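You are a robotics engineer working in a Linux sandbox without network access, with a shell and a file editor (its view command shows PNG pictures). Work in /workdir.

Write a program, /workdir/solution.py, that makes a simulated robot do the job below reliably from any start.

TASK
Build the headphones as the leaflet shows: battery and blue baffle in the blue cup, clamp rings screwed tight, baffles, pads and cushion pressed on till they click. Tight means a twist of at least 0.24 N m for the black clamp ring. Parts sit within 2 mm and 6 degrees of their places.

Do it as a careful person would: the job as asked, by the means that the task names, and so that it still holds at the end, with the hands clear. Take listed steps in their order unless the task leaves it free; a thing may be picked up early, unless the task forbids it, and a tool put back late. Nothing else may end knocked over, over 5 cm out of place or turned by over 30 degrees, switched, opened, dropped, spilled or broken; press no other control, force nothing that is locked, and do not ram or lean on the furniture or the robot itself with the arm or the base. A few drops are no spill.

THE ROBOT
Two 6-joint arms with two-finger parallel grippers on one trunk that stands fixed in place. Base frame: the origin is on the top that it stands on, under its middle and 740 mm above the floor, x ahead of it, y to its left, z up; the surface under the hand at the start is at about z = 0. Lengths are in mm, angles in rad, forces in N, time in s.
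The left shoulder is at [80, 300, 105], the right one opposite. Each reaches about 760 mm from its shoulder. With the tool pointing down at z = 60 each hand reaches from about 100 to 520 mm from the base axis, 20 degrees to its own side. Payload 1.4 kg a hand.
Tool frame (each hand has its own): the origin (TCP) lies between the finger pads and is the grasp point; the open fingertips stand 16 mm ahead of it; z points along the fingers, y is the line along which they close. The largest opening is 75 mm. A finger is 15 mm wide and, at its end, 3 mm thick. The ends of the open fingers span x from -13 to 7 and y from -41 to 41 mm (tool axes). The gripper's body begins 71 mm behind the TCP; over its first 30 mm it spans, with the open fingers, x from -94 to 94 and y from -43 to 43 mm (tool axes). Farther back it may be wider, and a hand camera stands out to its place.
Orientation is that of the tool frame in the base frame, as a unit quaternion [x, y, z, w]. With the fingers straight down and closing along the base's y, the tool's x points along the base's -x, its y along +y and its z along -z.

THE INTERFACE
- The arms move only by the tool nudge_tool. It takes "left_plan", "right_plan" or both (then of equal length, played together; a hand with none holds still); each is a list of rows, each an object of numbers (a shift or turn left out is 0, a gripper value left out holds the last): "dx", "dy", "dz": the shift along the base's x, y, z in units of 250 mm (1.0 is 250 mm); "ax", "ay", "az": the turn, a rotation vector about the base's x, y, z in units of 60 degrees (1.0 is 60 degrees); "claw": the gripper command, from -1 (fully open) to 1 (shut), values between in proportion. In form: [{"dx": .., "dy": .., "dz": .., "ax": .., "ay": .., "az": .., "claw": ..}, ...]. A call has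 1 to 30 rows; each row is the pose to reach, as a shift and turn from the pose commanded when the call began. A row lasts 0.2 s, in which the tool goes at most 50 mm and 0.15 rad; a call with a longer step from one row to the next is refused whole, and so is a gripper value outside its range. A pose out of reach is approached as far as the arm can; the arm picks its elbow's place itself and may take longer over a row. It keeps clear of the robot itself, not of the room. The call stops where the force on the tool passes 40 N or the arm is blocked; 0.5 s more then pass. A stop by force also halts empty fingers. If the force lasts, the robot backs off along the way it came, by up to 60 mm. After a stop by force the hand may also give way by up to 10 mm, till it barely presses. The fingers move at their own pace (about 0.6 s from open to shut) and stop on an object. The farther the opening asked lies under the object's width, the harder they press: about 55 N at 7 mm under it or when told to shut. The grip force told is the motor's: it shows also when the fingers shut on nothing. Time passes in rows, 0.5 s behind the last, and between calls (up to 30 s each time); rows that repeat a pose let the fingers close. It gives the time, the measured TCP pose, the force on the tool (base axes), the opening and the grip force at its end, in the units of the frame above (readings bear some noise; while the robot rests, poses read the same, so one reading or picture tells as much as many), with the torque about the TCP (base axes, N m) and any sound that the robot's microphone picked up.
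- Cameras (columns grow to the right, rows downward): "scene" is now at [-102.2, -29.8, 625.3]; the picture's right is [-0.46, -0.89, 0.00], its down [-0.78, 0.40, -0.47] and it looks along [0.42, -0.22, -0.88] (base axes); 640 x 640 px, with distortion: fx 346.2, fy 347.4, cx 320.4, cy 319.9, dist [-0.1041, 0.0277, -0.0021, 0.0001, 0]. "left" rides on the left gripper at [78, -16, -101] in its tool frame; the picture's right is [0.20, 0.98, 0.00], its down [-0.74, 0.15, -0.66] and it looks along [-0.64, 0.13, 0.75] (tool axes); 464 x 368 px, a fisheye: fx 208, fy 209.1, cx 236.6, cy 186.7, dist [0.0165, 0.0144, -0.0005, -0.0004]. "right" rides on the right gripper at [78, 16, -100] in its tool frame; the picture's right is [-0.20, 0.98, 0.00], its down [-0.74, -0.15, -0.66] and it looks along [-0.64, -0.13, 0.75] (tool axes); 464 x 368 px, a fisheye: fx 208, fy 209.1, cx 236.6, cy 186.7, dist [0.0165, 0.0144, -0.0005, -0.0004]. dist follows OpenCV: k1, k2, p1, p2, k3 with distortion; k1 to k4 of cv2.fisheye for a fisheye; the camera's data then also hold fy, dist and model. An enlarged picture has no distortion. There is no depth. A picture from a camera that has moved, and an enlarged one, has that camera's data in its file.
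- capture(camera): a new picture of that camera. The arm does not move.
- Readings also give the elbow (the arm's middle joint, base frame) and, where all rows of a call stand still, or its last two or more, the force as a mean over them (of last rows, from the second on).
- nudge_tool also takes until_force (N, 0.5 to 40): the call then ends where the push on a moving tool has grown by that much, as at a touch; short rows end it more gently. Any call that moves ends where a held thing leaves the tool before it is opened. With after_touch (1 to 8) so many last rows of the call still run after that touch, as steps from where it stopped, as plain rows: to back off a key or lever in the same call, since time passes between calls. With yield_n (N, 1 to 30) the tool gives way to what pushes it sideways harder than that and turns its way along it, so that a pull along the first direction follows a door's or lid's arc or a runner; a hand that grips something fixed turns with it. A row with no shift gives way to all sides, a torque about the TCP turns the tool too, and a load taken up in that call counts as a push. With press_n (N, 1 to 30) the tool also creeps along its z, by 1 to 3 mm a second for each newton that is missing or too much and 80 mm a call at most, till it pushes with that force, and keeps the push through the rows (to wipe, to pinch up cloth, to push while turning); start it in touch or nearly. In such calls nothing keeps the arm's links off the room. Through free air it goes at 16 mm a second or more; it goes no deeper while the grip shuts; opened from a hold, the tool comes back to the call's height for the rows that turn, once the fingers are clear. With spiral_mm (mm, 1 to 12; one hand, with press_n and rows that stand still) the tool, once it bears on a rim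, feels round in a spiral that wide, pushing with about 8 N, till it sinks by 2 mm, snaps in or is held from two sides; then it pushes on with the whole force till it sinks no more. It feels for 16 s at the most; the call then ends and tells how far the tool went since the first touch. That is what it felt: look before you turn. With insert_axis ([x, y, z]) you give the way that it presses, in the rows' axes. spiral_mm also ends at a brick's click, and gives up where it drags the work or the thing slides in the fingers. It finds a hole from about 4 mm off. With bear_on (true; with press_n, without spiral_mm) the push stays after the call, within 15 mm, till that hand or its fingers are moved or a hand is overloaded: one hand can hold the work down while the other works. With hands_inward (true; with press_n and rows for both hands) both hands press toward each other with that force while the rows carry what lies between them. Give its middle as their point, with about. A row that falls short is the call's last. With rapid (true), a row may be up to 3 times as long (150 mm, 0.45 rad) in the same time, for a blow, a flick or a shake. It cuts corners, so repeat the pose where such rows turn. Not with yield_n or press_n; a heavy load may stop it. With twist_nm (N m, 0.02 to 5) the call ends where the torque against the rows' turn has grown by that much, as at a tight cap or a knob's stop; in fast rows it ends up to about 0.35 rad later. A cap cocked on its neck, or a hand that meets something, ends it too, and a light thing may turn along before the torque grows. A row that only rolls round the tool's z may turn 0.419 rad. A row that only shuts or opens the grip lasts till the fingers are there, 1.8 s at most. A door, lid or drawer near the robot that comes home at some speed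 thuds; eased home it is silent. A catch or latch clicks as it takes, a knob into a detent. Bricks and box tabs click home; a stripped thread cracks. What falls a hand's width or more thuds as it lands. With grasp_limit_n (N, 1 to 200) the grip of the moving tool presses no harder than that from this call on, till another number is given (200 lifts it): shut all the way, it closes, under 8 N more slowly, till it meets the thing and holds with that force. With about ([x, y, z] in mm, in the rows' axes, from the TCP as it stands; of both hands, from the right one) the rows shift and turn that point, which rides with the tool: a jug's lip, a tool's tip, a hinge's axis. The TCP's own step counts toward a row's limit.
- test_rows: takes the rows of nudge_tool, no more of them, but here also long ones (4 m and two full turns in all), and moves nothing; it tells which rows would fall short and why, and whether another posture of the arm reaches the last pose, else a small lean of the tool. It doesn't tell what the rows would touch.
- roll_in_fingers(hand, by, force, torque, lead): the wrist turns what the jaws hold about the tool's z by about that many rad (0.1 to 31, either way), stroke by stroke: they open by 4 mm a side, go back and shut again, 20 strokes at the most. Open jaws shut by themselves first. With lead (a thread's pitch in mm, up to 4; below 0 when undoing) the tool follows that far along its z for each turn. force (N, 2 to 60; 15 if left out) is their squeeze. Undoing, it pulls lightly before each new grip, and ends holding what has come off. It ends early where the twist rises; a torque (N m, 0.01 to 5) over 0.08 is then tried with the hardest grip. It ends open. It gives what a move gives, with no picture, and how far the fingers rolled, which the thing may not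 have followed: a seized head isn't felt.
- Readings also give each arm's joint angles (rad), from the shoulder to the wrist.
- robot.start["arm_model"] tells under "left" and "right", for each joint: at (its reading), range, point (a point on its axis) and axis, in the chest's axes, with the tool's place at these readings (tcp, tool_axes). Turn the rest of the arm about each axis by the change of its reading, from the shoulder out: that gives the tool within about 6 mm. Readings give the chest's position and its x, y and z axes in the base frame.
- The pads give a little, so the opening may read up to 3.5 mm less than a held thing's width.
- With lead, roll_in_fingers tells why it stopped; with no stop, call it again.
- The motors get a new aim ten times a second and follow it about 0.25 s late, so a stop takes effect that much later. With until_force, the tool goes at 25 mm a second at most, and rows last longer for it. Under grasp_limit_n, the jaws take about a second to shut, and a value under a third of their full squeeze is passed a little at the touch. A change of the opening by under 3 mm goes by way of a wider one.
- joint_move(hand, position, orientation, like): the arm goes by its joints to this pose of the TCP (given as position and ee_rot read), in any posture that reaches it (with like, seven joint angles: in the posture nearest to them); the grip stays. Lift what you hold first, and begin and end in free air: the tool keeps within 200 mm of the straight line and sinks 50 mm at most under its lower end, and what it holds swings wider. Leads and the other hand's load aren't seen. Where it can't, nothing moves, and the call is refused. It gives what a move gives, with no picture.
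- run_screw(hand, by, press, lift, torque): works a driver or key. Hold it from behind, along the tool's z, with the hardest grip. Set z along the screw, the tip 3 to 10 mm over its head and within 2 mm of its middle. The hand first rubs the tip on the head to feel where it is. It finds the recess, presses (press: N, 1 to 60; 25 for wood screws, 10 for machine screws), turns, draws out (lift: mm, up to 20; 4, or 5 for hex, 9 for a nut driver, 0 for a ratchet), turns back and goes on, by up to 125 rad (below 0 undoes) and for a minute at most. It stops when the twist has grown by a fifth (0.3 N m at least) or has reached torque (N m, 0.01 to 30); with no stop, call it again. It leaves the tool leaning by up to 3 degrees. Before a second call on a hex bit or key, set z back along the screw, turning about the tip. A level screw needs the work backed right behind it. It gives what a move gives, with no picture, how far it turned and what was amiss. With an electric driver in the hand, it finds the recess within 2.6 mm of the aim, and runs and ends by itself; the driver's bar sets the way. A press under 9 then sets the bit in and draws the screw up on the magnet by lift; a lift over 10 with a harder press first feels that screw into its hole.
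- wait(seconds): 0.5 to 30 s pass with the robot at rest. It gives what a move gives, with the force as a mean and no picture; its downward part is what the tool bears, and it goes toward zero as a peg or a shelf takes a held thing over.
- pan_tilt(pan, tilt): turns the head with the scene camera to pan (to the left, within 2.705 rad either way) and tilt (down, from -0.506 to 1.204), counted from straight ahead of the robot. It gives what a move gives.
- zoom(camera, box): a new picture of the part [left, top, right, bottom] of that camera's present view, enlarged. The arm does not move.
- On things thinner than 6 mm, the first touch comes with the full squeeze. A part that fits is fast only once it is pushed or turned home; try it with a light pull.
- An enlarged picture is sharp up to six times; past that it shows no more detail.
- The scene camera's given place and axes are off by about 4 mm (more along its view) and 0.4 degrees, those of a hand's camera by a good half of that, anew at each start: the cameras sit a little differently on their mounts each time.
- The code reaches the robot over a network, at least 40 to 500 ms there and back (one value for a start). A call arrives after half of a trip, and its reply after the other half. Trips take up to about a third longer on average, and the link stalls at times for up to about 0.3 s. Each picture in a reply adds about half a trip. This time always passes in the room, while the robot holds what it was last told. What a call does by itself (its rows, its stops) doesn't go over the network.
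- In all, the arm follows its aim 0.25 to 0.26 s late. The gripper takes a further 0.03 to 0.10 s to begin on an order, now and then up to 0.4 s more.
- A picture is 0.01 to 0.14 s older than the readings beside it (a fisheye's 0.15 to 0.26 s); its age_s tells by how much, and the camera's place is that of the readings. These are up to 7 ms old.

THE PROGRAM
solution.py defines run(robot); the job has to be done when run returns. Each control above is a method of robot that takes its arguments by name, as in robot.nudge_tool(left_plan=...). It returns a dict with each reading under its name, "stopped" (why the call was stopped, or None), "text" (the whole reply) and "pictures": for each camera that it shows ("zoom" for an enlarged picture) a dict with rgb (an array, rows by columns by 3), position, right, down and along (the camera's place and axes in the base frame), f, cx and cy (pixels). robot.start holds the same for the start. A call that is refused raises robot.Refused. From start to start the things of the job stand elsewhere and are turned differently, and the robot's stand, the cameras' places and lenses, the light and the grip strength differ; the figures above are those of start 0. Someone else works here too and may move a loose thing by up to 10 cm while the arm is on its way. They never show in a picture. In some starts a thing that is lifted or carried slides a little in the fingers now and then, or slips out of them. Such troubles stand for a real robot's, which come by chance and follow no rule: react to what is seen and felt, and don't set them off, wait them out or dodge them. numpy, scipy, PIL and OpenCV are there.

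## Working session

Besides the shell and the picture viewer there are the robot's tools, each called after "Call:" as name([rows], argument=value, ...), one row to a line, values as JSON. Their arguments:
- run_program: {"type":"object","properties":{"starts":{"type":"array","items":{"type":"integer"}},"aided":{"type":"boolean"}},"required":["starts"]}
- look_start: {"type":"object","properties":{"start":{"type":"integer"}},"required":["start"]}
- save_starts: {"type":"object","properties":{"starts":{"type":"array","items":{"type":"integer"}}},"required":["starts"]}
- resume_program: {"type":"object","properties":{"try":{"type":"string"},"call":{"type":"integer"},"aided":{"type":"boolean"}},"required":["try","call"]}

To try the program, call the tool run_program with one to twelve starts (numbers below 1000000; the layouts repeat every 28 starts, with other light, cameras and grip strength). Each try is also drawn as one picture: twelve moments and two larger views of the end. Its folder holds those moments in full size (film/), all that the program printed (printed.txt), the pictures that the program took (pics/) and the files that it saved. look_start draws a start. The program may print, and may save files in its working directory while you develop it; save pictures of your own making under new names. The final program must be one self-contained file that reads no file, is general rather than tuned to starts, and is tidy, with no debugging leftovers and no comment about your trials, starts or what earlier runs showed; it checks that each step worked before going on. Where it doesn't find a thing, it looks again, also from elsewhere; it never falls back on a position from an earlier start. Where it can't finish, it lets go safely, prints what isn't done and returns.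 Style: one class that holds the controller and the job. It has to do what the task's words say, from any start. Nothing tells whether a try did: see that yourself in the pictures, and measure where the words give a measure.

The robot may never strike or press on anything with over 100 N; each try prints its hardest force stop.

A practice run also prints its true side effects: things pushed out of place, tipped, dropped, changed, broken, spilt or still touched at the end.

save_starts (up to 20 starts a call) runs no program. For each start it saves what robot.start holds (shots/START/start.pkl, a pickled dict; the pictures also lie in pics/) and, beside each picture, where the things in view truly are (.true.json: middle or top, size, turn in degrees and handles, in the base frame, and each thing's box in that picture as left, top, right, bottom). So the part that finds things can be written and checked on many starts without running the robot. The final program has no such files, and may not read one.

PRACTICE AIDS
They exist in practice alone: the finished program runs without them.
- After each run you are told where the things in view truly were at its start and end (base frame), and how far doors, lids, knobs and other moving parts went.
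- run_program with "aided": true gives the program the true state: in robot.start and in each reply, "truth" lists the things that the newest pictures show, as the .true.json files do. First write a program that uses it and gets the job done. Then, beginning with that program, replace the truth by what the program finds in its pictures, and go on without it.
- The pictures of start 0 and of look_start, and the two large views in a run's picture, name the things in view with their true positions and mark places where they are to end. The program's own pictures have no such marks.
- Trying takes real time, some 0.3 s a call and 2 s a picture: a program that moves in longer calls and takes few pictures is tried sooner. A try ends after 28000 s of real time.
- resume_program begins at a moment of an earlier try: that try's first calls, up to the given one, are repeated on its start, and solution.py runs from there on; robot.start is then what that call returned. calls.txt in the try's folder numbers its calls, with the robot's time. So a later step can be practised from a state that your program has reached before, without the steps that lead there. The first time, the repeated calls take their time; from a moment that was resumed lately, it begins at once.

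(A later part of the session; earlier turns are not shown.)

```bash
cd /workdir && cat src/30_vision.py
```

```text
# ---------------------------------------------------------------- vision

RAY = np.array([.4, .8, 1.3, 2, 3, 4.5, 6.5, 9, 12, 15, 18, 21, 25, 29, 34, 40, 48, 58, 70])
RAY = np.r_[-RAY[::-1], 0, RAY]
HOPS = np.random.default_rng(0).normal(size=(4, 12, 6))
FIRM = 6                                                    # the colour step, per pixel, of an edge that counts in full


def camera_pose(lens):
    return axes_pose(lens['position'], [lens[axis] for axis in ('right', 'down', 'along')])


def project(view, points):
    """Pixels of world points in a view."""
    x, y, z = np.moveaxis(carry(inv(view.pose), points), -1, 0)
    lens = view.lens
    if lens.get('model') == 'fisheye':
        r = np.hypot(x, y) + 1e-9
        angle = np.arctan2(r, z)
        gain = angle * np.polyval([*lens['dist'][::-1], 1], angle ** 2) / r
        x, y = x * gain, y * gain
    else:
        x, y = x / np.maximum(z, 1), y / np.maximum(z, 1)
    if lens.get('model') == 'radial':
        k1, k2, p1, p2, k3 = lens['dist']
        r2 = np.minimum(x * x + y * y, 2.5)
        gain = np.polyval([k3, k2, k1, 1], r2)
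        x, y = x * gain + 2 * p1 * x * y + p2 * (r2 + 2 * x * x), y * gain + p1 * (r2 + 2 * y * y) + 2 * p2 * x * y
    return np.stack([lens['f'] * x + lens['cx'], lens.get('fy', lens['f']) * y + lens['cy']], -1)


def sample(image, pixels):
    flat = pixels.astype(np.float32).reshape(-1, pixels.shape[-2], 2)
    values = cv2.remap(image, flat[..., 0], flat[..., 1], cv2.INTER_LINEAR, borderMode=cv2.BORDER_REPLICATE)
    return values.reshape(pixels.shape[:-1] + image.shape[2:])


def in_frame(view, pixels, margin=3):
    return ((pixels > margin) & (pixels < np.array(view.rgb.shape[1::-1]) - 1 - margin)).all(-1)


def blocker(model, T):
    return lambda points: distances(model, carry(inv(T), points)).min(0) - .5


def unblocked(view, points):
    """Which world points none of the view's blockers (signed distance functions) hides."""
    toward = unit(view.pose[:3, 3] - points)
    rays = points[:, None] + toward[:, None] * np.r_[1.5:60:2.5, 60:120:5, 120:250:8][:, None]
    free = np.ones(len(points), bool)
    for gaps in view.blockers:
        free &= gaps(rays).min(1) > .4
    return free


def outline(view, model, T, most=400):
    """The edges of a shape at pose T that show: rows of (point, tangent, colour step across the edge)."""
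    edges = model.edges[in_frame(view, project(view, carry(T, model.edges[:, :3])), -50)]
    edges = edges[np.linspace(0, len(edges) - 1, min(len(edges), 2 * most)).astype(int)]
    core, tangent, face1, face2, rho = np.split(edges, [3, 6, 9, 12], axis=1)
    sight = unit(core - carry(inv(T), view.pose[:3, 3]))
    side = unit(np.cross(tangent, sight))
    flip = np.where(dot(side, face1 + face2) < 0, -1, 1)[:, None]
    side, tangent = side * flip, tangent * flip
    keep = (rho[:, 0] == 0) | (np.minimum(dot(side, face1), dot(side, face2)) > -.02)
    point, tangent, side, sight = (core + rho * side)[keep], tangent[keep], side[keep], sight[keep]
    rays = (point[:, None] + side[:, None] * np.array([[-.5], [.06], [.5]]))[:, :, None]
    gaps = distances(model, rays + sight[:, None, None] * RAY[:, None])
    inside = gaps.min(0) < 0
    first, hit = inside.argmax(-1), inside.any(-1)
    tint = model.tints[np.take_along_axis(gaps.argmin(0), first[..., None], -1)[..., 0]] * hit[..., None]
    rows = np.c_[point, tangent, unit(tint[:, 0] - tint[:, 2])][~hit[:, 1] | (RAY[first[:, 1]] > -.7)]
    world = carry(T, rows[:, :3])
    return rows[in_frame(view, project(view, world)) & unblocked(view, world)]


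def edge_pixels(view, rows, T):
    """Pixels of outline rows, and the unit normals there that point away from the solid."""
    pixels = project(view, carry(T, rows[:, :3]))
    along = unit(project(view, carry(T, rows[:, :3] + .1 * rows[:, 3:6])) - pixels)
    return pixels, np.c_[along[:, 1], -along[:, 0]]


def contrast(step, expected):
    """How strongly a colour step agrees with the expected one (any step counts where none is expected)."""
    return np.where(expected.any(-1), dot(step, expected), norm(step, axis=-1) * .58)


def find_edges(view, rows, T, reach):
    """The best edge within reach pixels of each outline point: its pixel, its normal and its strength."""
    pixels, normal = edge_pixels(view, rows, T)
    offsets = np.arange(-reach - 1.5, reach + 1.51, .5)
    colours = sample(view.rgb, pixels[:, None] + offsets[:, None] * normal[:, None])
    strength = contrast(colours[:, :-2] - colours[:, 2:], rows[:, None, 6:9])
    before, here, after = strength[:, :-2], strength[:, 1:-1], strength[:, 2:]
    offsets = offsets[2:-2]
    peaks = np.maximum(here, 0) * ((here >= before) & (here >= after))
    best = np.arange(len(rows)), (np.sqrt(peaks) * np.exp(-(offsets / reach) ** 2 / 2)).argmax(1)
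    bend = np.minimum(before[best] - 2 * here[best] + after[best], -1e-6)
    offset = offsets[best[1]] + .5 * np.clip(.5 * (before[best] - after[best]) / bend, -1, 1)
    return pixels + offset[:, None] * normal, normal, peaks[best]


def fit(view, model, start, prior, reaches=(8, 5, 3, 2, 1.5), mean=None, most=400):
    """Refines the pose of a shape (or an outline) on a view.  prior is the covariance of its twist about mean."""
    mean = start if mean is None else mean
    x, weight = twist(inv(mean) @ start), inv(prior)
    nudges = np.diag([.01] * 3 + [1e-4] * 3)
    for turn, reach in enumerate(reaches):
        T = mean @ pose(x[:3], x[3:])
        if turn % 2 == 0:
            rows = outline(view, model, T, most) if isinstance(model, Record) else model
        if len(rows) < 12:
            return Record(pose=start, score=0., count=0, info=np.zeros((6, 6)))
        found, normal, strength = find_edges(view, rows, T, reach)
        ok = strength > 1.5
        trials = np.array([carry(mean @ pose(y[:3], y[3:]), rows[ok, :3]) for y in [x, *(x + nudges)]])
        misses = dot(project(view, trials) - found[ok], normal[ok])
        miss, slope = misses[0], (misses[1:] - misses[0]).T / np.diag(nudges)
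        for width in reach, reach / 2, reach / 4, reach / 4:
            trust = 1 / (1 + (miss / max(width, .4)) ** 2) / max(width, 1) ** 2
            info = slope.T @ (slope * trust[:, None])
            step = -np.linalg.solve(info + weight, slope.T @ (trust * miss) + weight @ x)
            x, miss = x + step, miss + slope @ step
    count = np.minimum(strength[ok] / FIRM, 1) @ (abs(miss) < .8)
    return Record(pose=mean @ pose(x[:3], x[3:]), score=count / len(rows), count=count, info=info)


def slide(view, model, T, reach):
    """The pose, shifted across the line of sight by up to reach mm, at which the outline meets most edges, and how
    well it does there."""
    rows = outline(view, model, T, 110) if isinstance(model, Record) else model
    if len(rows) < 12:
        return T, 0.
    middle = carry(T, rows[:, :3].mean(0))
    sight = unit(middle - view.pose[:3, 3])
    across = view.pose[:3, :2].T - np.outer(view.pose[:3, :2].T @ sight, sight)
    slope = (project(view, middle + across) - project(view, middle)).T
    reach = reach * norm(slope, axis=0).mean()
    stride = max(1, round(reach / 20))
    if stride not in view.softened:
        view.softened[stride] = cv2.GaussianBlur(view.rgb, (0, 0), stride)
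    pixels, normal = edge_pixels(view, rows, T)
    steps = np.arange(-reach, reach + .1, stride)
    shifts = np.stack(np.meshgrid(steps, steps), -1).reshape(-1, 1, 2)
    inner, outer = (sample(view.softened[stride], pixels + shifts + side * normal) for side in (-stride, stride))
    merit = np.clip(contrast(inner - outer, rows[:, 6:9]) / 8, -1, 1).mean(1)
    return pose(np.linalg.solve(slope, shifts[merit.argmax(), 0]) @ across) @ T, merit.max()


def locate(view, kind, guesses, reach, sigmas, enough=0.):
    """Fits a part to a view, from the likeliest of some guesses at its pose, each good to reach mm and to sigmas.
    A fit that doesn't score enough may have caught on wrong edges, and is tried again from nearby."""
    prior = spread(*sigmas[:5], sigmas[5] if kind.symmetry < ROUND else 1e-4)
    guesses = [T for T in guesses if kind.symmetry < ROUND or unit(view.pose[:3, 3] - T[:3, 3]) @ T[:3, 2] > .3] or guesses
    starts = sorted((slide(view, kind.model, T, reach) for T in guesses), key=lambda start: -start[1])
    fits = [(fit(view, kind.model, T, prior, reaches, most=150), T)
            for T, _ in starts[:4 + len(starts) // 15] for reaches in ((10, 7, 5, 3, 2, 1.5), (4, 3, 2, 1.5))]
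    best, T = max(fits, key=lambda entry: entry[0].score)
    for hop in HOPS[0] * np.sqrt(np.diag(prior)):
        if best.score < enough:
            start = slide(view, kind.model, best.pose @ pose(hop[:3], hop[3:]), reach)[0]
            other = fit(view, kind.model, start, prior, (16, 10, 7, 5, 3, 2, 1.5), mean=T, most=150)
            best = other if other.score > best.score + .02 else best
    return fit(view, kind.model, best.pose, prior, (3, 2, 1.5), mean=T)


def favour(view, kind, found, T, sigmas):
    """The fit of a part that keeps within sigmas of a pose to be expected, unless the fit found is clearly better."""
    bound = fit(view, kind.model, T, spread(*sigmas), (6, 4, 3, 2, 1.5))
    return bound if bound.score > found.score - .1 else found


def levelled(kind, T):
    """The pose of a part turned about its middle till it lies flat."""
    return pose(carry(T, kind.middle)) @ yaw(np.arctan2(T[1, 0] - T[0, 1], T[0, 0] + T[1, 1])) @ pose(-kind.middle)


def on_board(board, points):
    return (abs(carry(inv(board), points)[..., :2] - GROUND.solids[0].box[:2].mean(1))
            < np.diff(GROUND.solids[0].box[:2])[:, 0] / 2).all(-1)


def likely_spots(view, kind, points, board=None):
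    """Points, the best first, whose colour against that round them is a part's; with how much it is, up to 1."""
    angles = np.arange(12) * pi / 6
    inner, outer = (points[:, None] + radius * np.c_[np.cos(angles), np.sin(angles), 0 * angles]
                    for radius in (kind.girth, kind.radius * 1.1 + 6))
    expected = kind.colour if board is None else kind.colour - TABLE * ~on_board(board, outer)[..., None]
    step = np.log(sample(view.rgb, project(view, inner)) + 12) - np.log(sample(view.rgb, project(view, outer)) + 12)
    miss, whole = (norm(v - .8 * v.mean(-1, keepdims=True), axis=-1) for v in (step - expected, expected))
    likeness = np.sort(1 - miss / (whole + .03), axis=1)[:, 3:].mean(1)
    while len(points) and likeness.max() > .45:
        near = norm(points - points[likeness.argmax()], axis=1) < kind.radius * 1.5
        yield points[near & (likeness > .8 * likeness.max())].mean(0), likeness.max()
        likeness[near] = 0
```

```bash
cd /workdir && cat src/40_kin.py src/50_arm.py
```

```text
# ---------------------------------------------------------------- kinematics

JOINTS = [0, 1, 3, 4, 5, 6]                                 # the real ones among the seven angles read
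SLACK = np.array([5, 12, 12, 6, 6, 6]) * 1e-3               # how far friction keeps each joint behind its command
STIFFNESS = np.array([90, 90, 90, 10, 10, 10]) * 1e3        # of the joints, in N mm a rad
LEVER = np.array([1, 1, 1, 150, 150, 150])                  # weighs turns against shifts


def make_chain(model, chest):
    points, axes = np.array(model['point'])[JOINTS] + chest, unit(np.array(model['axis'], float)[JOINTS])
    screws = np.zeros((6, 4, 4))
    screws[:, :3, :3] = np.cross(np.eye(3), axes[:, None])
    screws[:, :3, 3] = np.cross(points, axes)
    return Record(points=points, axes=axes, screws=screws, at=np.array(model['at'])[JOINTS], base=points[0, :2],
                  limits=np.array(model['range'])[JOINTS], tool=axes_pose(model['tcp'] + chest, model['tool_axes']))


def link_poses(chain, q):
    angles = (np.asarray(q) - chain.at)[..., None, None]
    links = np.eye(4) + np.sin(angles) * chain.screws + (1 - np.cos(angles)) * (chain.screws @ chain.screws)
    for joint in range(1, 6):
        links[..., joint, :, :] = links[..., joint - 1, :, :] @ links[..., joint, :, :]
    return links, dot(links[..., :3, :3], chain.points[:, None]) + links[..., :3, 3]


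def forward(chain, q, jacobian=False):
    """Tool poses at joint angles (one set or many)."""
    links, points = link_poses(chain, q)
    T = links[..., 5, :, :] @ chain.tool
    if not jacobian:
        return T
    axes = dot(links[..., :3, :3], chain.axes[:, None])
    return T, np.swapaxes(np.concatenate([np.cross(axes, T[..., None, :3, 3] - points), axes], -1), -1, -2)


def skeleton(chain, q):
    """Six points along the middle of each of an arm's links, from its base on."""
    points = link_poses(chain, q)[1]
    along = points[..., :-1, None, :] + np.diff(points, axis=-2)[..., None, :] * np.arange(1, 7)[:, None] / 6
    return along.reshape(points.shape[:-2] + (30, 3))


def inverse(chain, T, q=None):
    """Joint angles for tool poses, and how far they stay inside their limits (below 0: out of reach)."""
    rounds = 14 if q is None else 7
    if q is None:
        x, y = np.moveaxis(T[..., :2, 3] - 130 * T[..., :2, 2] - chain.base, -1, 0)
        q = np.zeros(x.shape + (6,)) + [0, .6, 1.2, 1, pi / 2, 0]
        q[..., 0] = np.arctan2(y, x) * np.sign(chain.axes[0, 2])
    for _ in range(rounds):
        here, slope = forward(chain, q, True)
        miss, slope = change(here, T) * LEVER, slope * LEVER[:, None]
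        back = np.swapaxes(slope, -1, -2)
        step = np.linalg.solve(back @ slope + 10 * np.eye(6), back @ miss[..., None])[..., 0]
        q = q + step / np.maximum(1, abs(step).max(-1, keepdims=True) / .6)
    room, short = np.minimum(q - chain.limits[:, 0], chain.limits[:, 1] - q).min(-1), norm(miss, axis=-1)
    return q, np.minimum(room, np.where(short < .5, 1, -.03 - short / 80))


# ---------------------------------------------------------------- the controller and the job

Setback = RuntimeError                                      # a step didn't work; it is tried anew from a fresh look

# An arm's error is: joint offsets (6), a shift of its base (3), and a local rest at the tool (6).
ARM_SIGMAS = [.015] * 3 + [.065] * 3 + [7, 7, 4] + [.7] * 3 + [.003] * 3
SEEN_SIGMAS = 5, 5, 4, .06, .06, .15                        # how well a loose part's pose is known before a close look


class HeadphoneBuilder:
    def __init__(self, robot):
        self.robot = robot
        self.readings = robot.start
        self.error = np.zeros(33)           # of both arms, then the frame's shift and turn between its blocks
        self.doubt = np.zeros((33, 33))     # the covariance of these
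        self.arms = [self.make_arm('left', 1, slice(0, 15)), self.make_arm('right', -1, slice(15, 30))]
        self.read(robot.start)
        self.board = None                   # where the frame's middle was first seen
        self.leaflet = None
        self.loose = []                     # the parts found that aren't built in yet
        self.models = dict(BARE)            # the shape of each place with what it holds
        self.steps = list(STEPS)            # what is left to do
        self.clicked = True                 # False while a click is waited for
        self.shunned = []                   # (arm, tool pose) and (None, stopover) not to be tried again in this step

    def make_arm(self, name, side, span):
        start = self.robot.start
        chain = make_chain(start['arm_model'][name], np.array(start['chest position']))
        lens = start['pictures'][name]
        tie = np.eye(15)                    # the base shift makes up for most of what the offsets do to the tool
        tie[6:9, :6] = -forward(chain, chain.at, True)[1][:3]
        self.doubt[span, span] = tie @ spread(*ARM_SIGMAS) @ tie.T
        return Record(name=name, side=side, span=span, chain=chain, lens=lens, aim=None, adrift=True, q=None, home=None,
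                      mount=inv(self.read_pose(name)) @ camera_pose(lens), lead=np.zeros(6), opening=75.,
                      part=None, held=None, width=None, fingers=.6, calibrated=False)

    # ------------------------------------------------------------ readings

    def read_pose(self, name):
        turn = Rotation.from_quat(self.readings[name + '_ee_rot']).as_rotvec()
        return pose(self.readings[name + '_position'], turn)

    def read(self, reply):
        """Takes in a reply.  The tool's position is told more finely than the joints, so it refines them."""
        self.readings = reply
        for arm in self.arms:
            q = np.array(reply[arm.name + '_joint angles'])[JOINTS]
            here, slope = forward(arm.chain, q, True)
            arm.q = q + np.linalg.pinv(slope[:3]) @ (reply[arm.name + '_position'] - here[:3, 3])
            arm.opening = reply[arm.name + '_grip_width']

    def call(self, control, **arguments):
        try:
            reply = getattr(self.robot, control)(**arguments)
        except self.robot.Refused as refusal:
            raise Setback(f'{control} was refused: {refusal}')
        if 'left_position' in reply:
            self.read(reply)
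        heard = str(reply.get('heard'))
        if 'snap' in heard or 'pop' in heard:
            self.clicked = heard.rfind('snap') > heard.rfind('pop')
        return reply

    def tool(self, arm, q=None, error=None):
        """True pose of the tool at joint readings."""
        q, error = arm.q if q is None else q, (self.error if error is None else error)[arm.span]
        return pose(error[6:9]) @ forward(arm.chain, q + error[:6]) @ pose(error[9:12], error[12:])

    def joints(self, arm, T, near=None):
        """Joint readings at which the tool truly has the poses T, and the room left to the joints' limits."""
        error = self.error[arm.span]
        T = pose(-error[6:9]) @ T @ inv(pose(error[9:12], error[12:]))
        q, room = inverse(arm.chain, T, None if near is None else near + error[:6])
        q = q - error[:6]
        return q, np.minimum(room, np.minimum(q - arm.chain.limits[:, 0], arm.chain.limits[:, 1] - q).min(-1))

    def frame_pose(self, error=None):
        x, y, angle = (self.error if error is None else error)[30:]
        return self.board @ pose((x, y, 0), (0, 0, angle))

    def place_pose(self, place):
        return self.frame_pose() @ PLACES[place]

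    def place_at(self, point):
        return next((place for place in PLACES if norm((point - self.place_pose(place)[:3, 3])[:2]) < 35), None)

    # ------------------------------------------------------------ motion

    def rows(self, arm, poses):
        steps = change(arm.aim, poses)
        for last, turn in zip(steps[:-1, 3:], steps[1:, 3:]):
            if norm(turn - last) > pi:      # past half a turn, keep going the same way round
                turn -= 2 * pi * unit(turn)
        steps /= [250] * 3 + [pi / 3] * 3
        return [dict(zip(('dx', 'dy', 'dz', 'ax', 'ay', 'az'), step.tolist())) for step in steps]

    def shift(self, arm, step):
        """Moves by a step from the commanded pose, even where that isn't known."""
        rows = [dict(zip(('dx', 'dy', 'dz'), (np.array(step) * k / 5 / 250).tolist())) for k in range(1, 6)]
        self.call('nudge_tool', **{arm.name + '_plan': rows})
        arm.adrift = True

    def anchor(self, arm):
        """Makes the commanded pose known again, where the arm is; only in free air.  An arm that is too near to
        the robot or too far out for that first moves toward the middle of its range."""
        for tries_left in range(4, -1, -1):
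            T = forward(arm.chain, arm.q)
            try:
                self.call('joint_move', hand=arm.name, position=T[:3, 3].tolist(),
                          orientation=Rotation.from_matrix(T[:3, :3]).as_quat().tolist())
                arm.aim, arm.adrift = T, False
                return
            except Setback:
                if not tries_left:
                    raise
                out = T[:2, 3] - arm.chain.base
                self.shift(arm, (*unit(out) * np.sign(250 - norm(out)) * 14, 6))

    def command(self, arm, commands, **options):
        """Plays joint commands, one to a row.  Tells whether a twist ended them; any other stop is a setback."""
        poses = []
        for T in forward(arm.chain, np.clip(commands, *(arm.chain.limits + [.004, -.004]).T)):
            last = poses[-1] if poses else arm.aim
            step = change(last, T)
            count = int(max(norm(step[:3]) / 48, norm(step[3:]) / .145)) + 1
            poses += [moved(last, step * (k + 1) / count) for k in range(count)]
        while poses:
            turned = norm(change(arm.aim, np.array(poses[:30]))[:, 3:], axis=1)
            count = int(np.cumprod(turned < 2.9).sum())
            rows = self.rows(arm, np.array(poses[:count]))
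            reply = self.call('nudge_tool', **{arm.name + '_plan': rows}, **options)
            arm.aim, poses = poses[count - 1], poses[count:]
            if reply['stopped'] or any('out of reach' in key for key in reply):
                arm.aim = forward(arm.chain, arm.q)
                if 'torque grew' in str(reply['stopped']):
                    return True
                arm.adrift = True
                raise Setback(f'the {arm.name} arm stopped short: {reply["stopped"] or "out of reach"}')
        return False

    def follow(self, arm, path, push=0., **options):
        """Takes the joints along a path, each led by as much as friction holds it back and as much as it yields
        while the tool presses down with push N."""
        commands, last = [], arm.q
        for q, yielding in zip(path, forward(arm.chain, path, True)[1][:, 2] / STIFFNESS):
            arm.lead = np.clip(arm.lead + (q - last) / .0008, -1, 1)
            commands.append(q + arm.lead * SLACK * .7 - push * yielding)
            last = q
        return self.command(arm, np.array(commands), **options)

    def trace(self, arm, poses):
        """Joint path from here through tool poses."""
        path = [arm.q]
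        for T in poses:
            path.append(self.joints(arm, T, path[-1])[0])
        return np.array(path[1:])

    def glide(self, arm, T, speed):
        """Moves straight, at speed mm a row and slower at the end."""
        start = self.tool(arm)
        step = change(start, T)
        count = int(norm(step * LEVER) / speed * 1.5) + 1
        shares = np.sin(np.arange(1, count + 1) / count * pi / 2)
        self.follow(arm, self.trace(arm, [moved(start, step * share) for share in shares]))

    def settle(self, arm, T, tolerance=1.):
        """Creeps on to a tool pose if the fingertips aren't within tolerance of their place."""
        for _ in range(2):
            if norm((carry(self.tool(arm), TIP) - carry(T, TIP)) * [1, 1, .6]) > tolerance:
                self.follow(arm, self.trace(arm, [T, T]))

    def relax(self, arm):
        """Stops pressing."""
        arm.lead = np.zeros(6)
        self.command(arm, np.array([arm.q] * 2))

    def wiggle(self, arm, T, top, bottom):
        """Sinks slowly from top to bottom mm over a tool pose while the soft wrist circles, less so at the end.
        That shakes off much of the joints' friction, and lets a part find its way past a rim."""
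        heights = np.arange(top, bottom, -.3)
        angles, radii = np.arange(len(heights)) * 2 * pi / 5, np.interp(heights - bottom, (1, 3, 3.5, 5), (0, 1, 1, 2.2))
        path = self.trace(arm, [pose((0, 0, z)) @ T for z in heights])
        levers = norm(forward(arm.chain, path[0], True)[1][:2, 3:5], axis=0)
        arm.lead = np.clip((path[-1] - path[0]) / .002, -1, 1) * [1, 1, 1, 0, 0, 1]
        path[:, 3:5] += np.c_[np.cos(angles), np.sin(angles)] * radii[:, None] / levers
        self.command(arm, path + arm.lead * SLACK * .4)

    def jaws(self, arm, opening, force=200):
        """Moves the fingers alone."""
        self.call('nudge_tool', **{arm.name + '_plan': [{'claw': claw(opening)}]}, grasp_limit_n=force)
```

```bash
cd /workdir && cat src/60_plan.py
```

```text
    # ------------------------------------------------------------ planning

    def fixed(self):
        """Shapes and poses of the board's fixtures and of the frame with what it holds."""
        things = [(FIXTURES, self.board)] + [(self.models[place], self.place_pose(place)) for place in PLACES]
        return things + [(POCKET, self.place_pose(place)) for place in TINT]

    def obstacles(self, but=None):
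        return self.fixed() + [(part.kind.model, part.pose) for part in self.loose if part is not but]

    def clearance(self, points, but=None):
        """Least distances of sets of points from the table and the board, and from the things on them."""
        ground = np.minimum(points[..., 2], distances(GROUND, carry(inv(self.board), points))[0]).min(-1)
        gaps = np.full(points.shape[:-1], 20.)
        low = points[..., 2] < 100
        for model, T in self.obstacles(but):
            local = carry(inv(T), points[low])
            near = norm(local[:, :2], axis=1) < model.reach + 20
            gap = np.full(len(local), 20.)
            gap[near] = distances(model, local[near]).min(0)
            gaps[low] = np.minimum(gaps[low], gap)
        return ground, gaps.min(-1)

    def posts(self, but=None):
        """Rows of x, y, top and radius of upright cylinders round everything that stands on the board or the table."""
        posts = [np.c_[carry(T, model.cylinders[:, [0, 1, 3]]), model.cylinders[:, 2]] for model, T in self.fixed()]
        for part in self.loose:
            if part is not but:
                points, at = carry(part.pose, part.kind.skin), middle(part)[:2]
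                posts.append([*at, points[:, 2].max(), norm(points[:, :2] - at, axis=1).max()])
        return np.vstack(posts)

    def lack(self, points, but=None, margin=12):
        """How much higher points would have to be to pass over everything."""
        posts, points = self.posts(but), points[points[..., 2] < 110]
        over = norm(points[:, None, :2] - posts[:, :2], axis=-1) < posts[:, 3] + margin
        return np.max(np.maximum((over * posts[:, 2]).max(1), BOARD_TOP + 4) + margin - points[:, 2], initial=-99)

    def leeway(self, arm, q, opening):
        """How much room an arm has at joint angles: its hand to the leaflet and the sides of the room; and the least
        of the other gaps: of its links to those, of its hand to the robot, and to the other arm at its home."""
        links, other = skeleton(arm.chain, q), self.arms[arm.side > 0]
        tool = self.tool(arm, q)
        of_hand, of_links = (np.min([distances(model, carry(inv(T), points)).min(0).min(-1) for model, T in
                                     ((ROOM, self.board), (LEAFLET, self.leaflet))], 0)
                             for points in (carry(tool, hand_points(opening)), links))
        whole = np.concatenate([carry(tool, HAND_BODY), links], -2)
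        gaps = [of_links - 45, self.own_gap(arm, q, opening) + 7, nearest(whole, self.body(other, other.home)) - 45]
        return np.array([of_hand, np.min(gaps, 0)])

    def own_gap(self, arm, q, opening):
        """The gap between a hand and the trunk or the two lowest links of its arm."""
        balls = (HAND_BALLS[:, :3] + np.outer(HAND_BALLS[:, 4], [0, 1 - opening / 75, 0])) * [1, -arm.side, 1]
        balls = carry(forward(arm.chain, q), balls)
        to_links = norm(balls[..., None, :] - skeleton(arm.chain, q)[..., None, :12, :], axis=-1).min(-1) - 37
        return (np.minimum(distances(TRUNK, balls).min(0), to_links) - HAND_BALLS[:, 3]).min(-1)

    def body(self, arm, q):
        """Points on an arm and its hand."""
        return np.vstack([skeleton(arm.chain, q), carry(self.tool(arm, q), HAND_BODY)])

    def strain(self, arm, poses, opening, but=None, snug=0, rise=RISE):
        """How awkward tool poses are to take, coming from rise mm higher.  From HOPELESS on, they won't do.
        snug is by how much the hand may come nearer to things than usual."""
        q, room = self.joints(arm, poses)
        raised, room_above = self.joints(arm, backed_off(poses, rise), q)
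        room = np.minimum(room, room_above + .025)
        cost = np.full(room.shape, np.inf)
        ok = (room > .045 - .0075 * snug) & ~self.is_shunned(arm, poses)
        if ok.any():
            poses, q, room = poses[ok], q[ok], room[ok]
            ground, gap = self.clearance(carry(poses, hand_points(opening)), but)
            leeway = self.leeway(arm, np.array([q, raised[ok]]), opening).min((0, 1))
            out = norm(poses[:, :2, 3] - arm.chain.base, axis=-1)
            hits = np.max([.5 - ground, 1.2 - gap, (8 - leeway) / 2], 0) - snug
            terms = [(6 - gap) / (4 if snug else 2), (60 - leeway) / 25, (20 - leeway) / 6, (.25 - room) / .15,
                     (.11 - room) / .03, (out - 380) / 80, tilt(poses @ pose(turn=(pi, 0, 0))) / .4, abs(q[:, 5]) / 2.5,
                     (.2 - gap) * 3]
            cost[ok] = np.square(np.maximum(terms, 0)).sum(0) + (hits > 0) * (HOPELESS + 10 * hits)
        return cost

    def is_shunned(self, arm, poses):
        gaps = [norm(change(T, poses) * LEVER, axis=-1) for other, T in self.shunned if other is arm]
        return np.min(gaps, 0) < 25 if gaps else np.zeros(poses.shape[:-2], bool)

    def grips(self, kind, start, but, extreme=False):
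        """For each arm and grip that can take a part at start: the tool's poses on it, and how awkward each is.  A cant
        tips the closing line while the fingers go round the part, which then tips with them as they shut."""
        pitches, found = np.arange(-12, 13) / 10 if extreme else np.arange(-4, 5) / 5, []
        for arm, (grip, width), cant in product(self.arms, kind.grips, (0, -.25, .25) if extreme else [0]):
            if tilt(start @ grip) < 1.1:
                holds = np.array([symmetries(kind) @ grip_pose(grip, pitch) for pitch in pitches])
                tip = pose(TIP, (cant, 0, 0)) @ pose(-TIP)
                costs = self.strain(arm, start @ holds @ tip, width + 10, but) + 30 * abs(cant)
                ok = costs.min(1) < HOPELESS
                found += [Record(arm=arm, grip=grip, width=width, tip=tip, start=start, holds=holds[ok], costs=costs[ok],
                                 pitches=pitches[ok])] * ok.any().item()
        return found

    def options(self, grips, goal, but):
        """The ways in which some grips can set their part down at goal, best first.  Pitching the hand toward its
        camera spoils the view."""
        found = []
        for way in grips:
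            if tilt(goal @ way.grip) < 1.15:
                places = self.strain(way.arm, goal @ way.holds, way.width + 3, but, .7).min(1)
                costs = way.costs + (places + (way.pitches.clip(0) / .25) ** 2)[:, None]
                ok = costs < HOPELESS
                found += [Record(arm=way.arm, hold=hold, tip=way.tip, width=way.width, pick=pick, cost=cost,
                                 pose=way.start @ hold, rise=RISE, opening=way.width + 10)
                          for hold, pick, cost in zip(way.holds[ok] @ way.tip, way.costs[ok], costs[ok])]
        return sorted(found, key=lambda option: option.cost)

    def rest(self, kind, T):
        """A pose raised or lowered until the part lies on the board or the table, or at its height in a cup."""
        points = carry(T, kind.skin)
        over = distances(GROUND, carry(inv(self.board), points) * [1, 1, 0] - [0, 0, 6]) < 0
        ground = (over * (BOARD_TOP + GROUND.cylinders[:, 3:])).max(0)
        seat = kind.seat[2, 3] * (self.place_at(carry(T, kind.middle)) in TINT)
        return pose((0, 0, seat + (ground - points[:, 2]).max())) @ T

    def free_spots(self, part):
        """Points of the board with room for a part and the fingers round it, the nearest to the part first."""
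        spots = carry(self.board, np.array([(x, y, 0) for x in range(-120, 120, 20) for y in range(-340, 341, 20)]))
        posts = self.posts(part)
        room = (norm(spots[:, None, :2] - posts[:, :2], axis=-1) - posts[:, 3]).min(1)
        spots = spots[room > min(part.kind.radius + 22, np.sort(room)[-12])]
        return spots[norm(spots - part.pose[:3, 3], axis=1).argsort()]

    def stopover(self, part, goal):
        """The best pose on the board to which one grip can bring a part, for another to take it on toward its goal:
        one in which it rights itself by a step; failing that, just as it lies now."""
        kind, found = part.kind, [Record(cost=np.inf, pose=None, options=[])]
        spots = self.free_spots(part)
        spots = spots[np.linspace(0, len(spots) - 1, 14).astype(int)]
        lean = nearest_lean(kind, part.pose)[0]
        righted = pose(turn=(0, kind.leans[lean], 0))
        fallen = pose(turn=(0, nearest_lean(kind, righted)[0], 0))
        for extreme, (before, after) in product((False, True), ((righted, fallen), (part.pose, part.pose))):
            grips = self.grips(kind, part.pose, part, extreme)
            angles = np.arange(1 if kind.symmetry == ROUND and before is righted else 8) * pi / 4
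            for spot, angle in product(spots, angles):
                T, lying = (self.rest(kind, pose(spot) @ yaw(angle) @ pose(-carry(turn, kind.middle)) @ turn)
                            for turn in (before, after))
                first = [] if self.is_shunned(None, T) else self.options(grips, pose((0, 0, 1.5)) @ T, part)
                again = self.grips(kind, lying, part) if first else []
                costs = [option.cost for option in self.options(again, goal, part)]
                costs += [30 + way.costs.min() for way in again if lean]
                if costs:
                    cost = first[0].cost + min(costs) + norm(spot - part.pose[:3, 3]) / 300
                    found.append(Record(cost=cost, pose=T, options=first))
            if len(found) > 1:
                break
        return min(found, key=lambda stop: stop.cost)

    def ways(self, part, goal):
        """The grips to take on a part, best first, and the stopover that they lead to (None: they lead to its goal).
        A part that lies askew or awkwardly is rather laid flat in a handy spot first, for a surer grip."""
        options = self.options(self.grips(part.kind, part.pose, part), goal, part)
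        askew = nearest_lean(part.kind, part.pose)[1] > .15
        cost = options[0].cost + 10 * askew if options else np.inf
        if cost > 7:
            stop = self.stopover(part, goal)
            if stop.cost + 3 < cost:
                return stop.options, stop.pose
        return options, None

    def route(self, arm, goal, pull, aside, roll):
        """Joint path up, across over everything and down to the joint angles goal.  Its middle is drawn toward the
        arm's base by pull mm and away from the arm's side of the room by aside mm, and the hand's ends swing by roll mm."""
        ends = np.array([arm.q, goal])
        body = hand_points(max(arm.opening, 40))
        if arm.part:
            body = np.vstack([body, carry(arm.held, arm.part.kind.skin[::len(arm.part.kind.skin) // 80 + 1])])
        tips = self.tool(arm, ends)
        tops, raised_tips = ends, tips.copy()
        for _ in range(2):
            between = self.tool(arm, np.linspace(*tops, 20))
            length = norm(change(between[:-1], between[1:]) * LEVER * [1, 1, 1, 2, 2, 2], axis=1).sum()
            shares = np.linspace(0, 1, int((length + 2 * norm([pull, aside, 2 * roll])) / 28) + 2)
            shares = (shares + (1 - np.cos(shares * pi)) / 2)[:, None] / 2
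            across = tops[0] + shares * (tops[1] - tops[0]) + np.sin(shares * pi) * [0, 0, 0, 0, 0, roll] / LEVER
            level = self.tool(arm, across)
            detour = pull * unit(level[:, :2, 3] - arm.chain.base) + [0, aside * arm.side]
            level[:, :2, 3] -= detour * np.sin(shares * pi)
            level[:, 2, 3] = tips[:, 2, 3].min()
            height = level[0, 2, 3] + self.lack(carry(level, body), arm.part)
            raised_tips[:, 2, 3] = np.maximum(tips[:, 2, 3], height)
            level[:, 2, 3] = raised_tips[0, 2, 3] + shares[:, 0] * np.diff(raised_tips[:, 2, 3])
            across, room = self.joints(arm, level, across)
            if room.min() < -.3:
                return None
            across = np.clip(across, *(arm.chain.limits + [.02, -.02]).T)
            tops = across[[0, -1]]
        up, down = (np.linspace(a, b, 2 + int(rise / 20))[1:] for a, b, rise in
                    zip((arm.q, tops[1]), (tops[0], goal), (raised_tips - tips)[:, 2, 3]))
        return np.vstack([up, across[1:], down])

    def routes(self, arm, goal):
        """Joint paths to the joint angles goal: those as roomy as their ends, then those with a narrow passage."""
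        narrow = []
        for path in (self.route(arm, goal, *detour) for detour in DETOURS):
            if path is not None:
                hand, rest = self.leeway(arm, path, arm.opening)
                if hand.min() > min(26, hand[0], hand[-1]) - 6:
                    if rest.min() > min(26, *rest[:3], *rest[-3:]) - 6:
                        yield path
                    elif rest.min() > 8:
                        narrow.append(Record(path=path, room=rest.min()))
        yield from (route.path for route in sorted(narrow, key=lambda route: -route.room))

    def objection(self, arm, path):
        """What the robot says against a joint path, if anything."""
        text = self.call('test_rows', **{arm.name + '_plan': self.rows(arm, forward(arm.chain, path))})['text']
        return text if 'fall short' in text else ''

    def plan(self, arm, T, then):
        """A joint path to a tool pose, from which the pose then is in reach, or None if there is no clear one."""
        goal, room = self.joints(arm, T)
        last = [goal, self.joints(arm, then, goal)[0]]
        for _, path in zip(range(8 * (room > 0)), self.routes(arm, goal)):
            objection = self.objection(arm, np.vstack([path[:-1:len(path) // 20 + 1], last]))
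            if not objection:
                return path
            if 'no clear posture' in objection:
                break
        return None

    def travel(self, choices):
        """Goes over the first of some choices (of an arm, a pose for it and its fingers' opening) to which there is a
        way, as far above it as that choice's rise, and returns it."""
        for _, choice in zip(range(25), (choice for choice in choices if not self.is_shunned(choice.arm, choice.pose))):
            arm = choice.arm
            self.park(self.arms[arm.side > 0])
            if not arm.part and abs(arm.opening - choice.opening) > 3:
                self.jaws(arm, choice.opening)
            path = self.plan(arm, backed_off(choice.pose, choice.rise), choice.pose)
            if path is not None:
                self.follow(arm, path)
                return choice
            self.shunned.append((arm, choice.pose))
        raise Setback('no way for the arm to get there')

    def ranked(self, arm, poses, costs, rise=0):
        return [Record(arm=arm, pose=poses[k], cost=costs[k], rise=rise, opening=75)
                for k in costs.argsort() if costs[k] < HOPELESS]

    def make_homes(self):
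        """Chooses where each arm waits: as far out to its side as the room allows."""
        for arm in self.arms:
            angle = arm.side * np.arcsin(np.clip(arm.side * self.board[1, 3] + 130, -30, 230) / 230)
            T = pose((*arm.chain.base, 110), (0, 0, angle)) @ pose((230, 0, 0)) @ grip_pose(np.eye(4), 0)
            arm.home = self.joints(arm, T)[0]

    def park(self, arm):
        T = self.tool(arm, arm.home)
        if norm(change(self.tool(arm), T) * LEVER) > 30:
            path = self.plan(arm, T, T)
            if path is None:
                raise Setback(f'no way back for the {arm.name} arm')
            self.follow(arm, path)

    def hover(self, arms, point, distances=(65,), roll=0.):
        """Brings one of some arms to where its camera sees a point well, its wrist rolled by about roll."""
        poses = np.array([pose(point) @ yaw(k * pi / 8) @ grip_pose(np.eye(4), pitch) @ pose((0, 0, -distance))
                          for distance in distances for pitch in np.arange(-3, 4) / 4 for k in range(16)])
        choices = []
        for arm in arms:
            costs = self.strain(arm, pose((0, 0, -20)) @ poses, 75, rise=20) + norm(poses[:, :3, 3] - point, axis=1) / 40
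            costs += np.square((self.joints(arm, poses)[0][:, 5] - roll) / (.4 if roll else 2))
            choices += self.ranked(arm, poses, costs)
        return self.travel(sorted(choices, key=lambda choice: choice.cost)).arm
```

```bash
cd /workdir && cat src/70_look.py src/80_find.py
```

```text
    # ------------------------------------------------------------ looking

    def picture(self, camera, view, point=None, radius=None):
        """A new picture from the camera of a view: all of it, or enlarged on a ball round a point."""
        if point is None:
            lens = self.call('capture', camera=camera)['pictures'][camera]
        else:
            size = np.array(view.lens['rgb'].shape[1::-1])
            half = min(radius * view.lens['f'] / norm(point - view.pose[:3, 3]), size.min() / 2)
            middle = np.clip(project(view, point), half, size - half)
            box = np.r_[middle - half, middle + half].round().astype(int).tolist()
            lens = self.call('zoom', camera=camera, box=box)['pictures']['zoom']
        return Record(lens=lens, pose=camera_pose(lens) if camera == 'scene' else view.pose, blockers=[],
                      softened={}, rgb=cv2.GaussianBlur(lens['rgb'].astype(np.float32), (0, 0), .7))

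    def look(self, arm, point=None, radius=None):
        """A picture from a hand."""
        view = self.picture(arm.name, Record(lens=arm.lens, pose=self.tool(arm) @ arm.mount), point, radius)
        view.blockers = [lambda points: hand_distance(carry(arm.mount @ inv(view.pose), points), arm.opening) - .6]
        return view

    def face(self, point):
        """Turns the head toward a point and takes a picture."""
        x, y, z = point - self.robot.start['pictures']['scene']['position'] * [1, 0, 1]
        self.call('pan_tilt', pan=float(np.arctan2(y, x + 60)), tilt=float(min(np.arctan2(-z, np.hypot(x, y)), 1.2)))
        return self.picture('scene', None)

    def find_fingers(self, arm):
        """Corrects the camera's place on the hand by where it sees the open fingertips, till that is done well."""
        if arm.fingers < .85:
            T, rows = self.tool(arm), tip_outline(75)
            view = self.look(arm, carry(T, TIP / 2), 52)
            starts = [slide(view, rows, pose(depth * view.pose[:3, 2]) @ T, 9)[0] for depth in range(-8, 9, 4)]
            found = max((fit(view, rows, start, spread(3, 3, 4, .003, .003, .003), (5, 3, 2, 1.5), mean=T)
                         for start in starts), key=lambda found: found.score)
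            if found.score > arm.fingers:
                arm.mount, arm.fingers = inv(found.pose) @ view.pose, found.score
        return arm.fingers > .6

    def forget(self, arm, share):
        """The local rest of an arm's error changes as the arm moves: lets go of a share of it."""
        local, keep = slice(arm.span.stop - 6, arm.span.stop), np.ones(33)
        keep[local] = 1 - share
        self.error, self.doubt = self.error * keep, self.doubt * np.outer(keep, keep)
        self.doubt[local, local] += spread(*ARM_SIGMAS[9:]) * (1 - (1 - share) ** 2)

    def fix(self, arm, view, enough=.45):
        """Corrects the errors of an arm and of the frame by where the arm's view shows the frame, if that fit scores
        enough.  Tells whether it does."""
        T, model, tool = self.frame_pose(), frame_shape(self.models), self.tool(arm)
        slope = np.array([twist(inv(T) @ tool @ inv(self.tool(arm, error=error)) @ self.frame_pose(error))
                          for error in self.error + 1e-4 * np.eye(33)]).T / 1e-4
        prior, rows = slope @ self.doubt @ slope.T, outline(view, model, T)
        reach = 5 + 2 * np.sqrt(np.diag(prior) @ [1, 1, 0, 0, 0, 100 ** 2])

        def best(first, others, reach):
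            return max((fit(view, rows, start, prior * 4, reaches, mean=T)
                        for start in [first] + [slide(view, rows, other, reach)[0] for other in others]
                        for reaches in ((8, 5, 3, 2, 1.5), (3, 2, 1.5))), key=lambda found: found.score)

        found = best(T, [T], reach)
        for hops in HOPS @ np.linalg.cholesky(prior).T:
            if found.score < enough + .12:  # it may have caught on neighbouring edges
                near = found.pose if found.score > .4 else T
                found = best(found.pose, [near @ pose(hop[:3], hop[3:]) for hop in hops], reach + 10)
        found = fit(view, model, found.pose, prior, (2, 1.5), mean=T)
        if found.score < enough or found.count < 25:
            return False
        gain = self.doubt @ slope.T @ inv(prior)
        self.error = self.error + gain @ twist(inv(T) @ found.pose)
        self.doubt = self.doubt - gain @ (prior - inv(inv(prior) + found.info)) @ gain.T
        view.pose = self.tool(arm) @ arm.mount
        return True

    def watch(self, arm, place, share, part=None):
        """Fixes the frame by a close view of a place, after a wide one if the arm has moved much or the place is
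        the band, which looks the same all along.  Returns the close view, and whether the frame was made out."""
        fixed = False
        for close in (False, True) if share == 1 or place == 'band' else (True,):
            self.forget(arm, .3 if fixed else share)
            point = carry(self.place_pose(place), OVER) if close else None
            view = self.look(arm, point, 90 if place == 'band' else 60)
            if part:
                view.blockers.append(blocker(part.kind.model, self.tool(arm) @ arm.held if arm.part else part.pose))
            fixed |= self.fix(arm, view)
        del view.blockers[1:]
        if not fixed:
            self.doubt[30:, 30:] += spread(2, 2, .02)
        return view, fixed

    def calibrate(self, arm):
        """Learns how an arm and its camera truly stand, from views of the cups in several postures."""
        near, far = sorted(TINT, key=lambda place: norm(self.place_pose(place)[:2, 3] - arm.chain.base))
        fixes = 0
        for place, roll in (near, .01), (far, .8), (near, -.9), (far, -.5), (near, .6):
            point = carry(self.place_pose(place), OVER)
            try:
                self.hover([arm], point, (65, 110, 170), roll)
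            except Setback:
                self.recover()
                continue
            self.forget(arm, 1)
            if self.find_fingers(arm) and self.fix(arm, self.look(arm), .6):
                self.forget(arm, .3)
                fixes += self.fix(arm, self.look(arm, point, 60), .72)
            if fixes == 3:
                arm.calibrated = True
                return
        raise Setback(f'the {arm.name} hand does not make out the cups')

    def surroundings(self, part):
        """What may hide a part."""
        return [blocker(model, T) for model, T in self.obstacles(part)[1:] if norm(T[:3, 3] - middle(part)) < 110]

    def see(self, arm, part):
        """Finds a loose part from close by.  Returns its pose as the arm sees it."""
        kind = part.kind
        view = self.look(arm, middle(part), kind.radius + 22)
        view.blockers += self.surroundings(part)
        found = locate(view, kind, [part.pose], 14, SEEN_SIGMAS, .82)
        if found.score < .7 or not part.sure:
            other = locate(view, kind, self.guesses(kind, middle(part)), 14, SEEN_SIGMAS, .82)
            found = other if other.score > found.score + .04 * part.sure else found
        if found.score < .45:
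            self.drop(part)
            self.search(self.look(arm), self.table_points(middle(part) - 130, middle(part) + 130))
            raise Setback(f'the {part.name} is not where it was')
        if tilt(found.pose) < .1:
            found = favour(view, kind, found, levelled(kind, found.pose), (5, 5, 5, .003, .003, .05))
        seen = aligned(kind, found.pose, part.pose)
        lying = self.rest(kind, seen)
        propped = (seen - lying)[2, 3] > 10 or self.place_at(middle(part))
        part.pose, part.sure, part.merit = seen if propped else lying, True, 2
        return seen

    def feel(self, arm):
        if abs(arm.opening + 1 - arm.width) > 5:
            raise Setback(f'the {arm.part.name} is not in the fingers')

    def check_hold(self, arm, view):
        """Notices if the part in a hand has slid or swung between the fingers."""
        self.feel(arm)
        part, tool = arm.part, self.tool(arm)
        part.pose = tool @ arm.held
        view.blockers += self.surroundings(part)
        found = locate(view, part.kind, [part.pose], 6, (1.5, 1.5, 1.5, .05, .05, .05))
        if 0 < found.score < .4:
            swung = [tool @ pose(TIP, (0, angle, 0)) @ pose(-TIP) @ arm.held for angle in np.arange(-6, 7) / 4]
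            found = locate(view, part.kind, swung, 12, (3, 3, 3, .1, .1, .1))
        clear = found.score > .5 and found.count > 15
        if clear and favour(view, part.kind, found, part.pose, (.1, .1, .1, .002, .002, .002)) is found:
            slid = norm(change(aligned(part.kind, part.pose, found.pose), found.pose) * LEVER)
            part.pose, arm.held = found.pose, inv(tool) @ found.pose
            if slid > 35:
                raise Setback(f'the {part.name} has slid in the fingers')

    def sight(self, arm, place, share):
        """Looks at a place and at the part held over it.  Returns the tool's pose at which that part is seated."""
        kind = arm.part.kind
        view, fixed = self.watch(arm, place, share, arm.part)
        self.check_hold(arm, view)
        if not fixed and share == 1:
            raise Setback(f'the place of the {arm.part.name} is not to be made out')
        return aligned(kind, self.place_pose(place) @ kind.seat, self.tool(arm) @ arm.held) @ inv(arm.held)

    def examine(self, arm, part, place, share):
        """Finds how a part lies at its place.  Tells whether it is seated there."""
        kind = part.kind
        view = self.watch(arm, place, share, part)[0]
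        view.blockers += self.surroundings(part)
        seat = aligned(kind, self.place_pose(place) @ kind.seat @ pose((0, 0, kind.proud)), part.pose)
        found = locate(view, kind, [part.pose, seat, pose((0, 0, kind.entry)) @ seat], 6, (2, 2, 2, .05, .05, .05))
        found = favour(view, kind, found, seat, (1, 1, .05, .002, .002, .02))
        part.pose, part.sure = found.pose, found.score > .4
        off = change(aligned(kind, seat, found.pose), found.pose)
        return part.sure and max(norm(off[:2]) / kind.play, off[2] / (1.2 + kind.proud / 3), norm(off[3:]) / .06) < 1

    # ------------------------------------------------------------ finding things

    def table_points(self, low, high):
        """A grid on the board and the table between two corners, but for the cups and the leaflet."""
        points = grid(low, high)
        points[:, 2] = BOARD_TOP * on_board(self.board, points)
        x, y, _ = abs(carry(inv(self.place_pose('blue')), points) + [0, 66, 0]).T
        ahead, aside, _ = carry(inv(self.leaflet), points).T
        return points[(np.hypot(x, y - 66) > 45) & ((ahead < -12) | (abs(aside) > 220))]

    def in_sight(self, view, points):
        """Which points are in a view and not behind an arm."""
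        camera = view.pose[:3, 3]
        seen = in_frame(view, project(view, points), 25)
        links = np.vstack([self.body(arm, arm.q) for arm in self.arms]) - camera
        links = links[norm(links, axis=1) > 150]
        rays, lengths = unit(points - camera), norm(points - camera, axis=1)
        for link in links:
            along = np.clip(rays @ link, 0, lengths)
            seen &= link @ link + along * (along - 2 * rays @ link) > 40 ** 2
        seen[seen] = unblocked(view, points[seen])
        return seen

    def fit_frame(self, view, guesses):
        found = locate(view, Record(model=frame_shape(BARE), symmetry=1), guesses, 25, (15, 15, 8, .01, .01, .08))
        T = found.pose
        ray = T[:3, 3] - view.pose[:3, 3]
        return pose(T[:3, 3] + ray * (BOARD_TOP - T[2, 3]) / ray[2]) @ yaw(np.arctan2(T[1, 0], T[0, 0])), found.score

    def find_leaflet(self, view):
        """Finds where along the board's far edge the leaflet stands, by its print."""
        y, z = np.mgrid[-270:270:2., 110:280:4.]
        grey = sample(view.rgb, project(view, carry(self.board @ LEAFLET_AT, np.stack([0 * y, y, z], -1)))).mean(-1)
        ink = abs(np.diff(grey)).mean(1)
        sums = np.convolve(np.minimum(ink, np.median(ink)), np.ones(205), 'valid')
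        self.leaflet = self.board @ LEAFLET_AT @ pose((0, y[sums.argmax() + 102, 0], 0))

    def find_frame(self):
        """Finds the headphone frame by its dark cups: first roughly, then with the arms out of the way."""
        for y in 0, -250, 250:
            whole = self.face(np.array([330., y, 0]))
            points = grid((120, -600), (520, 600)) + OVER + [0, 0, BOARD_TOP]
            spots = likely_spots(whole, CUP, points[in_frame(whole, project(whole, points))])
            for _, (point, _) in zip(range(5), spots):
                view = self.picture('scene', whole, point + [50, 0, 0], 210)
                guesses = [pose((*point[:2], BOARD_TOP)) @ yaw(angle) @ inv(PLACES[place])
                           for place in TINT for angle in (0, -.15, .15)]
                board, score = self.fit_frame(view, guesses)
                if score > .3:
                    self.board, self.leaflet = board, board @ LEAFLET_AT
                    self.make_homes()
                    for arm in self.arms:
                        self.park(arm)
                    whole = self.face(board[:3, 3])
                    self.board, score = self.fit_frame(self.picture('scene', whole, board[:3, 3], 160), [board])
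                    if score > .6:
                        self.find_leaflet(whole)
                        self.doubt[30:, 30:] = spread(1, 1, .01)
                        return
                    break
        self.board = None
        raise Setback('the headphone frame is not to be seen')

    def guesses(self, kind, point):
        """The ways in which a part may lie at a point: flat, tipped over a near edge of the board, or awry in a cup."""
        tips, in_cup = [np.eye(4)], self.place_at(point) in TINT
        for angle in np.arange(0, 8, 1 if in_cup else 2) * pi / 4:
            out, axis = (self.board @ yaw(angle))[:3, :2].T
            if in_cup or np.diff(on_board(self.board, point + np.outer([-kind.radius - 6, 14], out)) * 1) < 0:
                tips += [pose(turn=axis * np.arctan(slope / kind.radius)) for slope in (5, 10, 17)]
        turns = np.arange(12 // kind.symmetry or 1) * pi / 6
        return [self.rest(kind, pose(point) @ tip @ yaw(angle) @ pose(turn=(0, lean, 0)) @ pose(-kind.middle))
                for tip in tips for angle in turns for lean in kind.leans]

    def missing(self, name):
        return sum(step[0] == name for step in self.steps) - sum(part.name == name for part in self.loose)

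    def note(self, name, T, merit):
        """Enters a part that was seen, unless better ones were seen in its place or of its kind."""
        kind = KINDS[name]
        part = Record(name=name, kind=kind, pose=T, merit=merit, sure=False)
        rivals = [other for other in self.loose if norm(middle(other) - middle(part)) < max(kind.slim, other.kind.slim)]
        if all(other.merit < merit for other in rivals):
            self.loose = [other for other in self.loose if not any(other is rival for rival in rivals)] + [part]
            if self.missing(name) < 0:
                self.drop(min((other for other in self.loose if other.name == name), key=lambda other: other.merit))

    def drop(self, part):
        self.loose = [other for other in self.loose if other is not part]

    def search(self, view, points):
        """Notes the parts that a view shows at some points.  Tells which of the points it shows."""
        seen = self.in_sight(view, points)
        for name, kind in KINDS.items():
            spots = likely_spots(view, kind, points[seen] + [0, 0, .8 * kind.height], self.board)
            for _, (point, likeness) in zip(range(3 * (name in dict(self.steps))), spots):
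                if any(norm(middle(part) - point) < part.kind.slim + 8 and part.merit > 1.45 for part in self.loose):
                    continue
                found = locate(view, kind, self.guesses(kind, point), kind.radius / 3 + 5, (5, 5, 5, .05, .05, .2))
                T = found.pose
                for _ in range(2):
                    ray = T[:3, 3] - view.pose[:3, 3]
                    T = pose(ray * (self.rest(kind, T) - T)[2, 3] / ray[2]) @ T
                if found.score > .3 and found.score + likeness > 1.15:
                    self.note(name, T, found.score + likeness)
        return seen

    def survey(self, wanted):
        """Looks for the parts: from the head, then with the hands where the head can't see and, if one of the
        wanted kind is still missing, everywhere."""
        for arm in self.arms:
            self.park(arm)
        points = self.table_points((-70, self.board[1, 3] - 500), (660, self.board[1, 3] + 500))
        whole, unseen = self.face(self.board[:3, 3]), np.ones(len(points), bool)
        for x, y in product((-220, 80), (-300, 0, 300)):
            unseen &= ~self.search(self.picture('scene', whole, carry(self.board, np.array([x, y, 0])), 230), points)
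        for todo, names in (unseen, list(KINDS)), (np.ones(len(points), bool), [wanted]):
            todo &= (points[:, 0] > -20) & (points[:, 0] < 620) & (abs(points[:, 1] - self.board[1, 3]) < 450)
            while todo.sum() > 150 and any(self.missing(name) > 0 for name in names):
                few = points[todo][::todo.sum() // 300 + 1]
                point = few[np.exp(-(norm(few[:, None] - few, axis=-1) / 90) ** 2).sum(1).argmax()]
                gap = norm(points - point, axis=1)
                todo &= gap > 50
                try:
                    arm = self.hover(self.arms, point, (110, 150))
                except Setback:
                    self.recover()
                else:
                    todo[gap < 220] &= ~self.search(self.look(arm), points[gap < 220]) | (gap[gap < 220] > 170)
```

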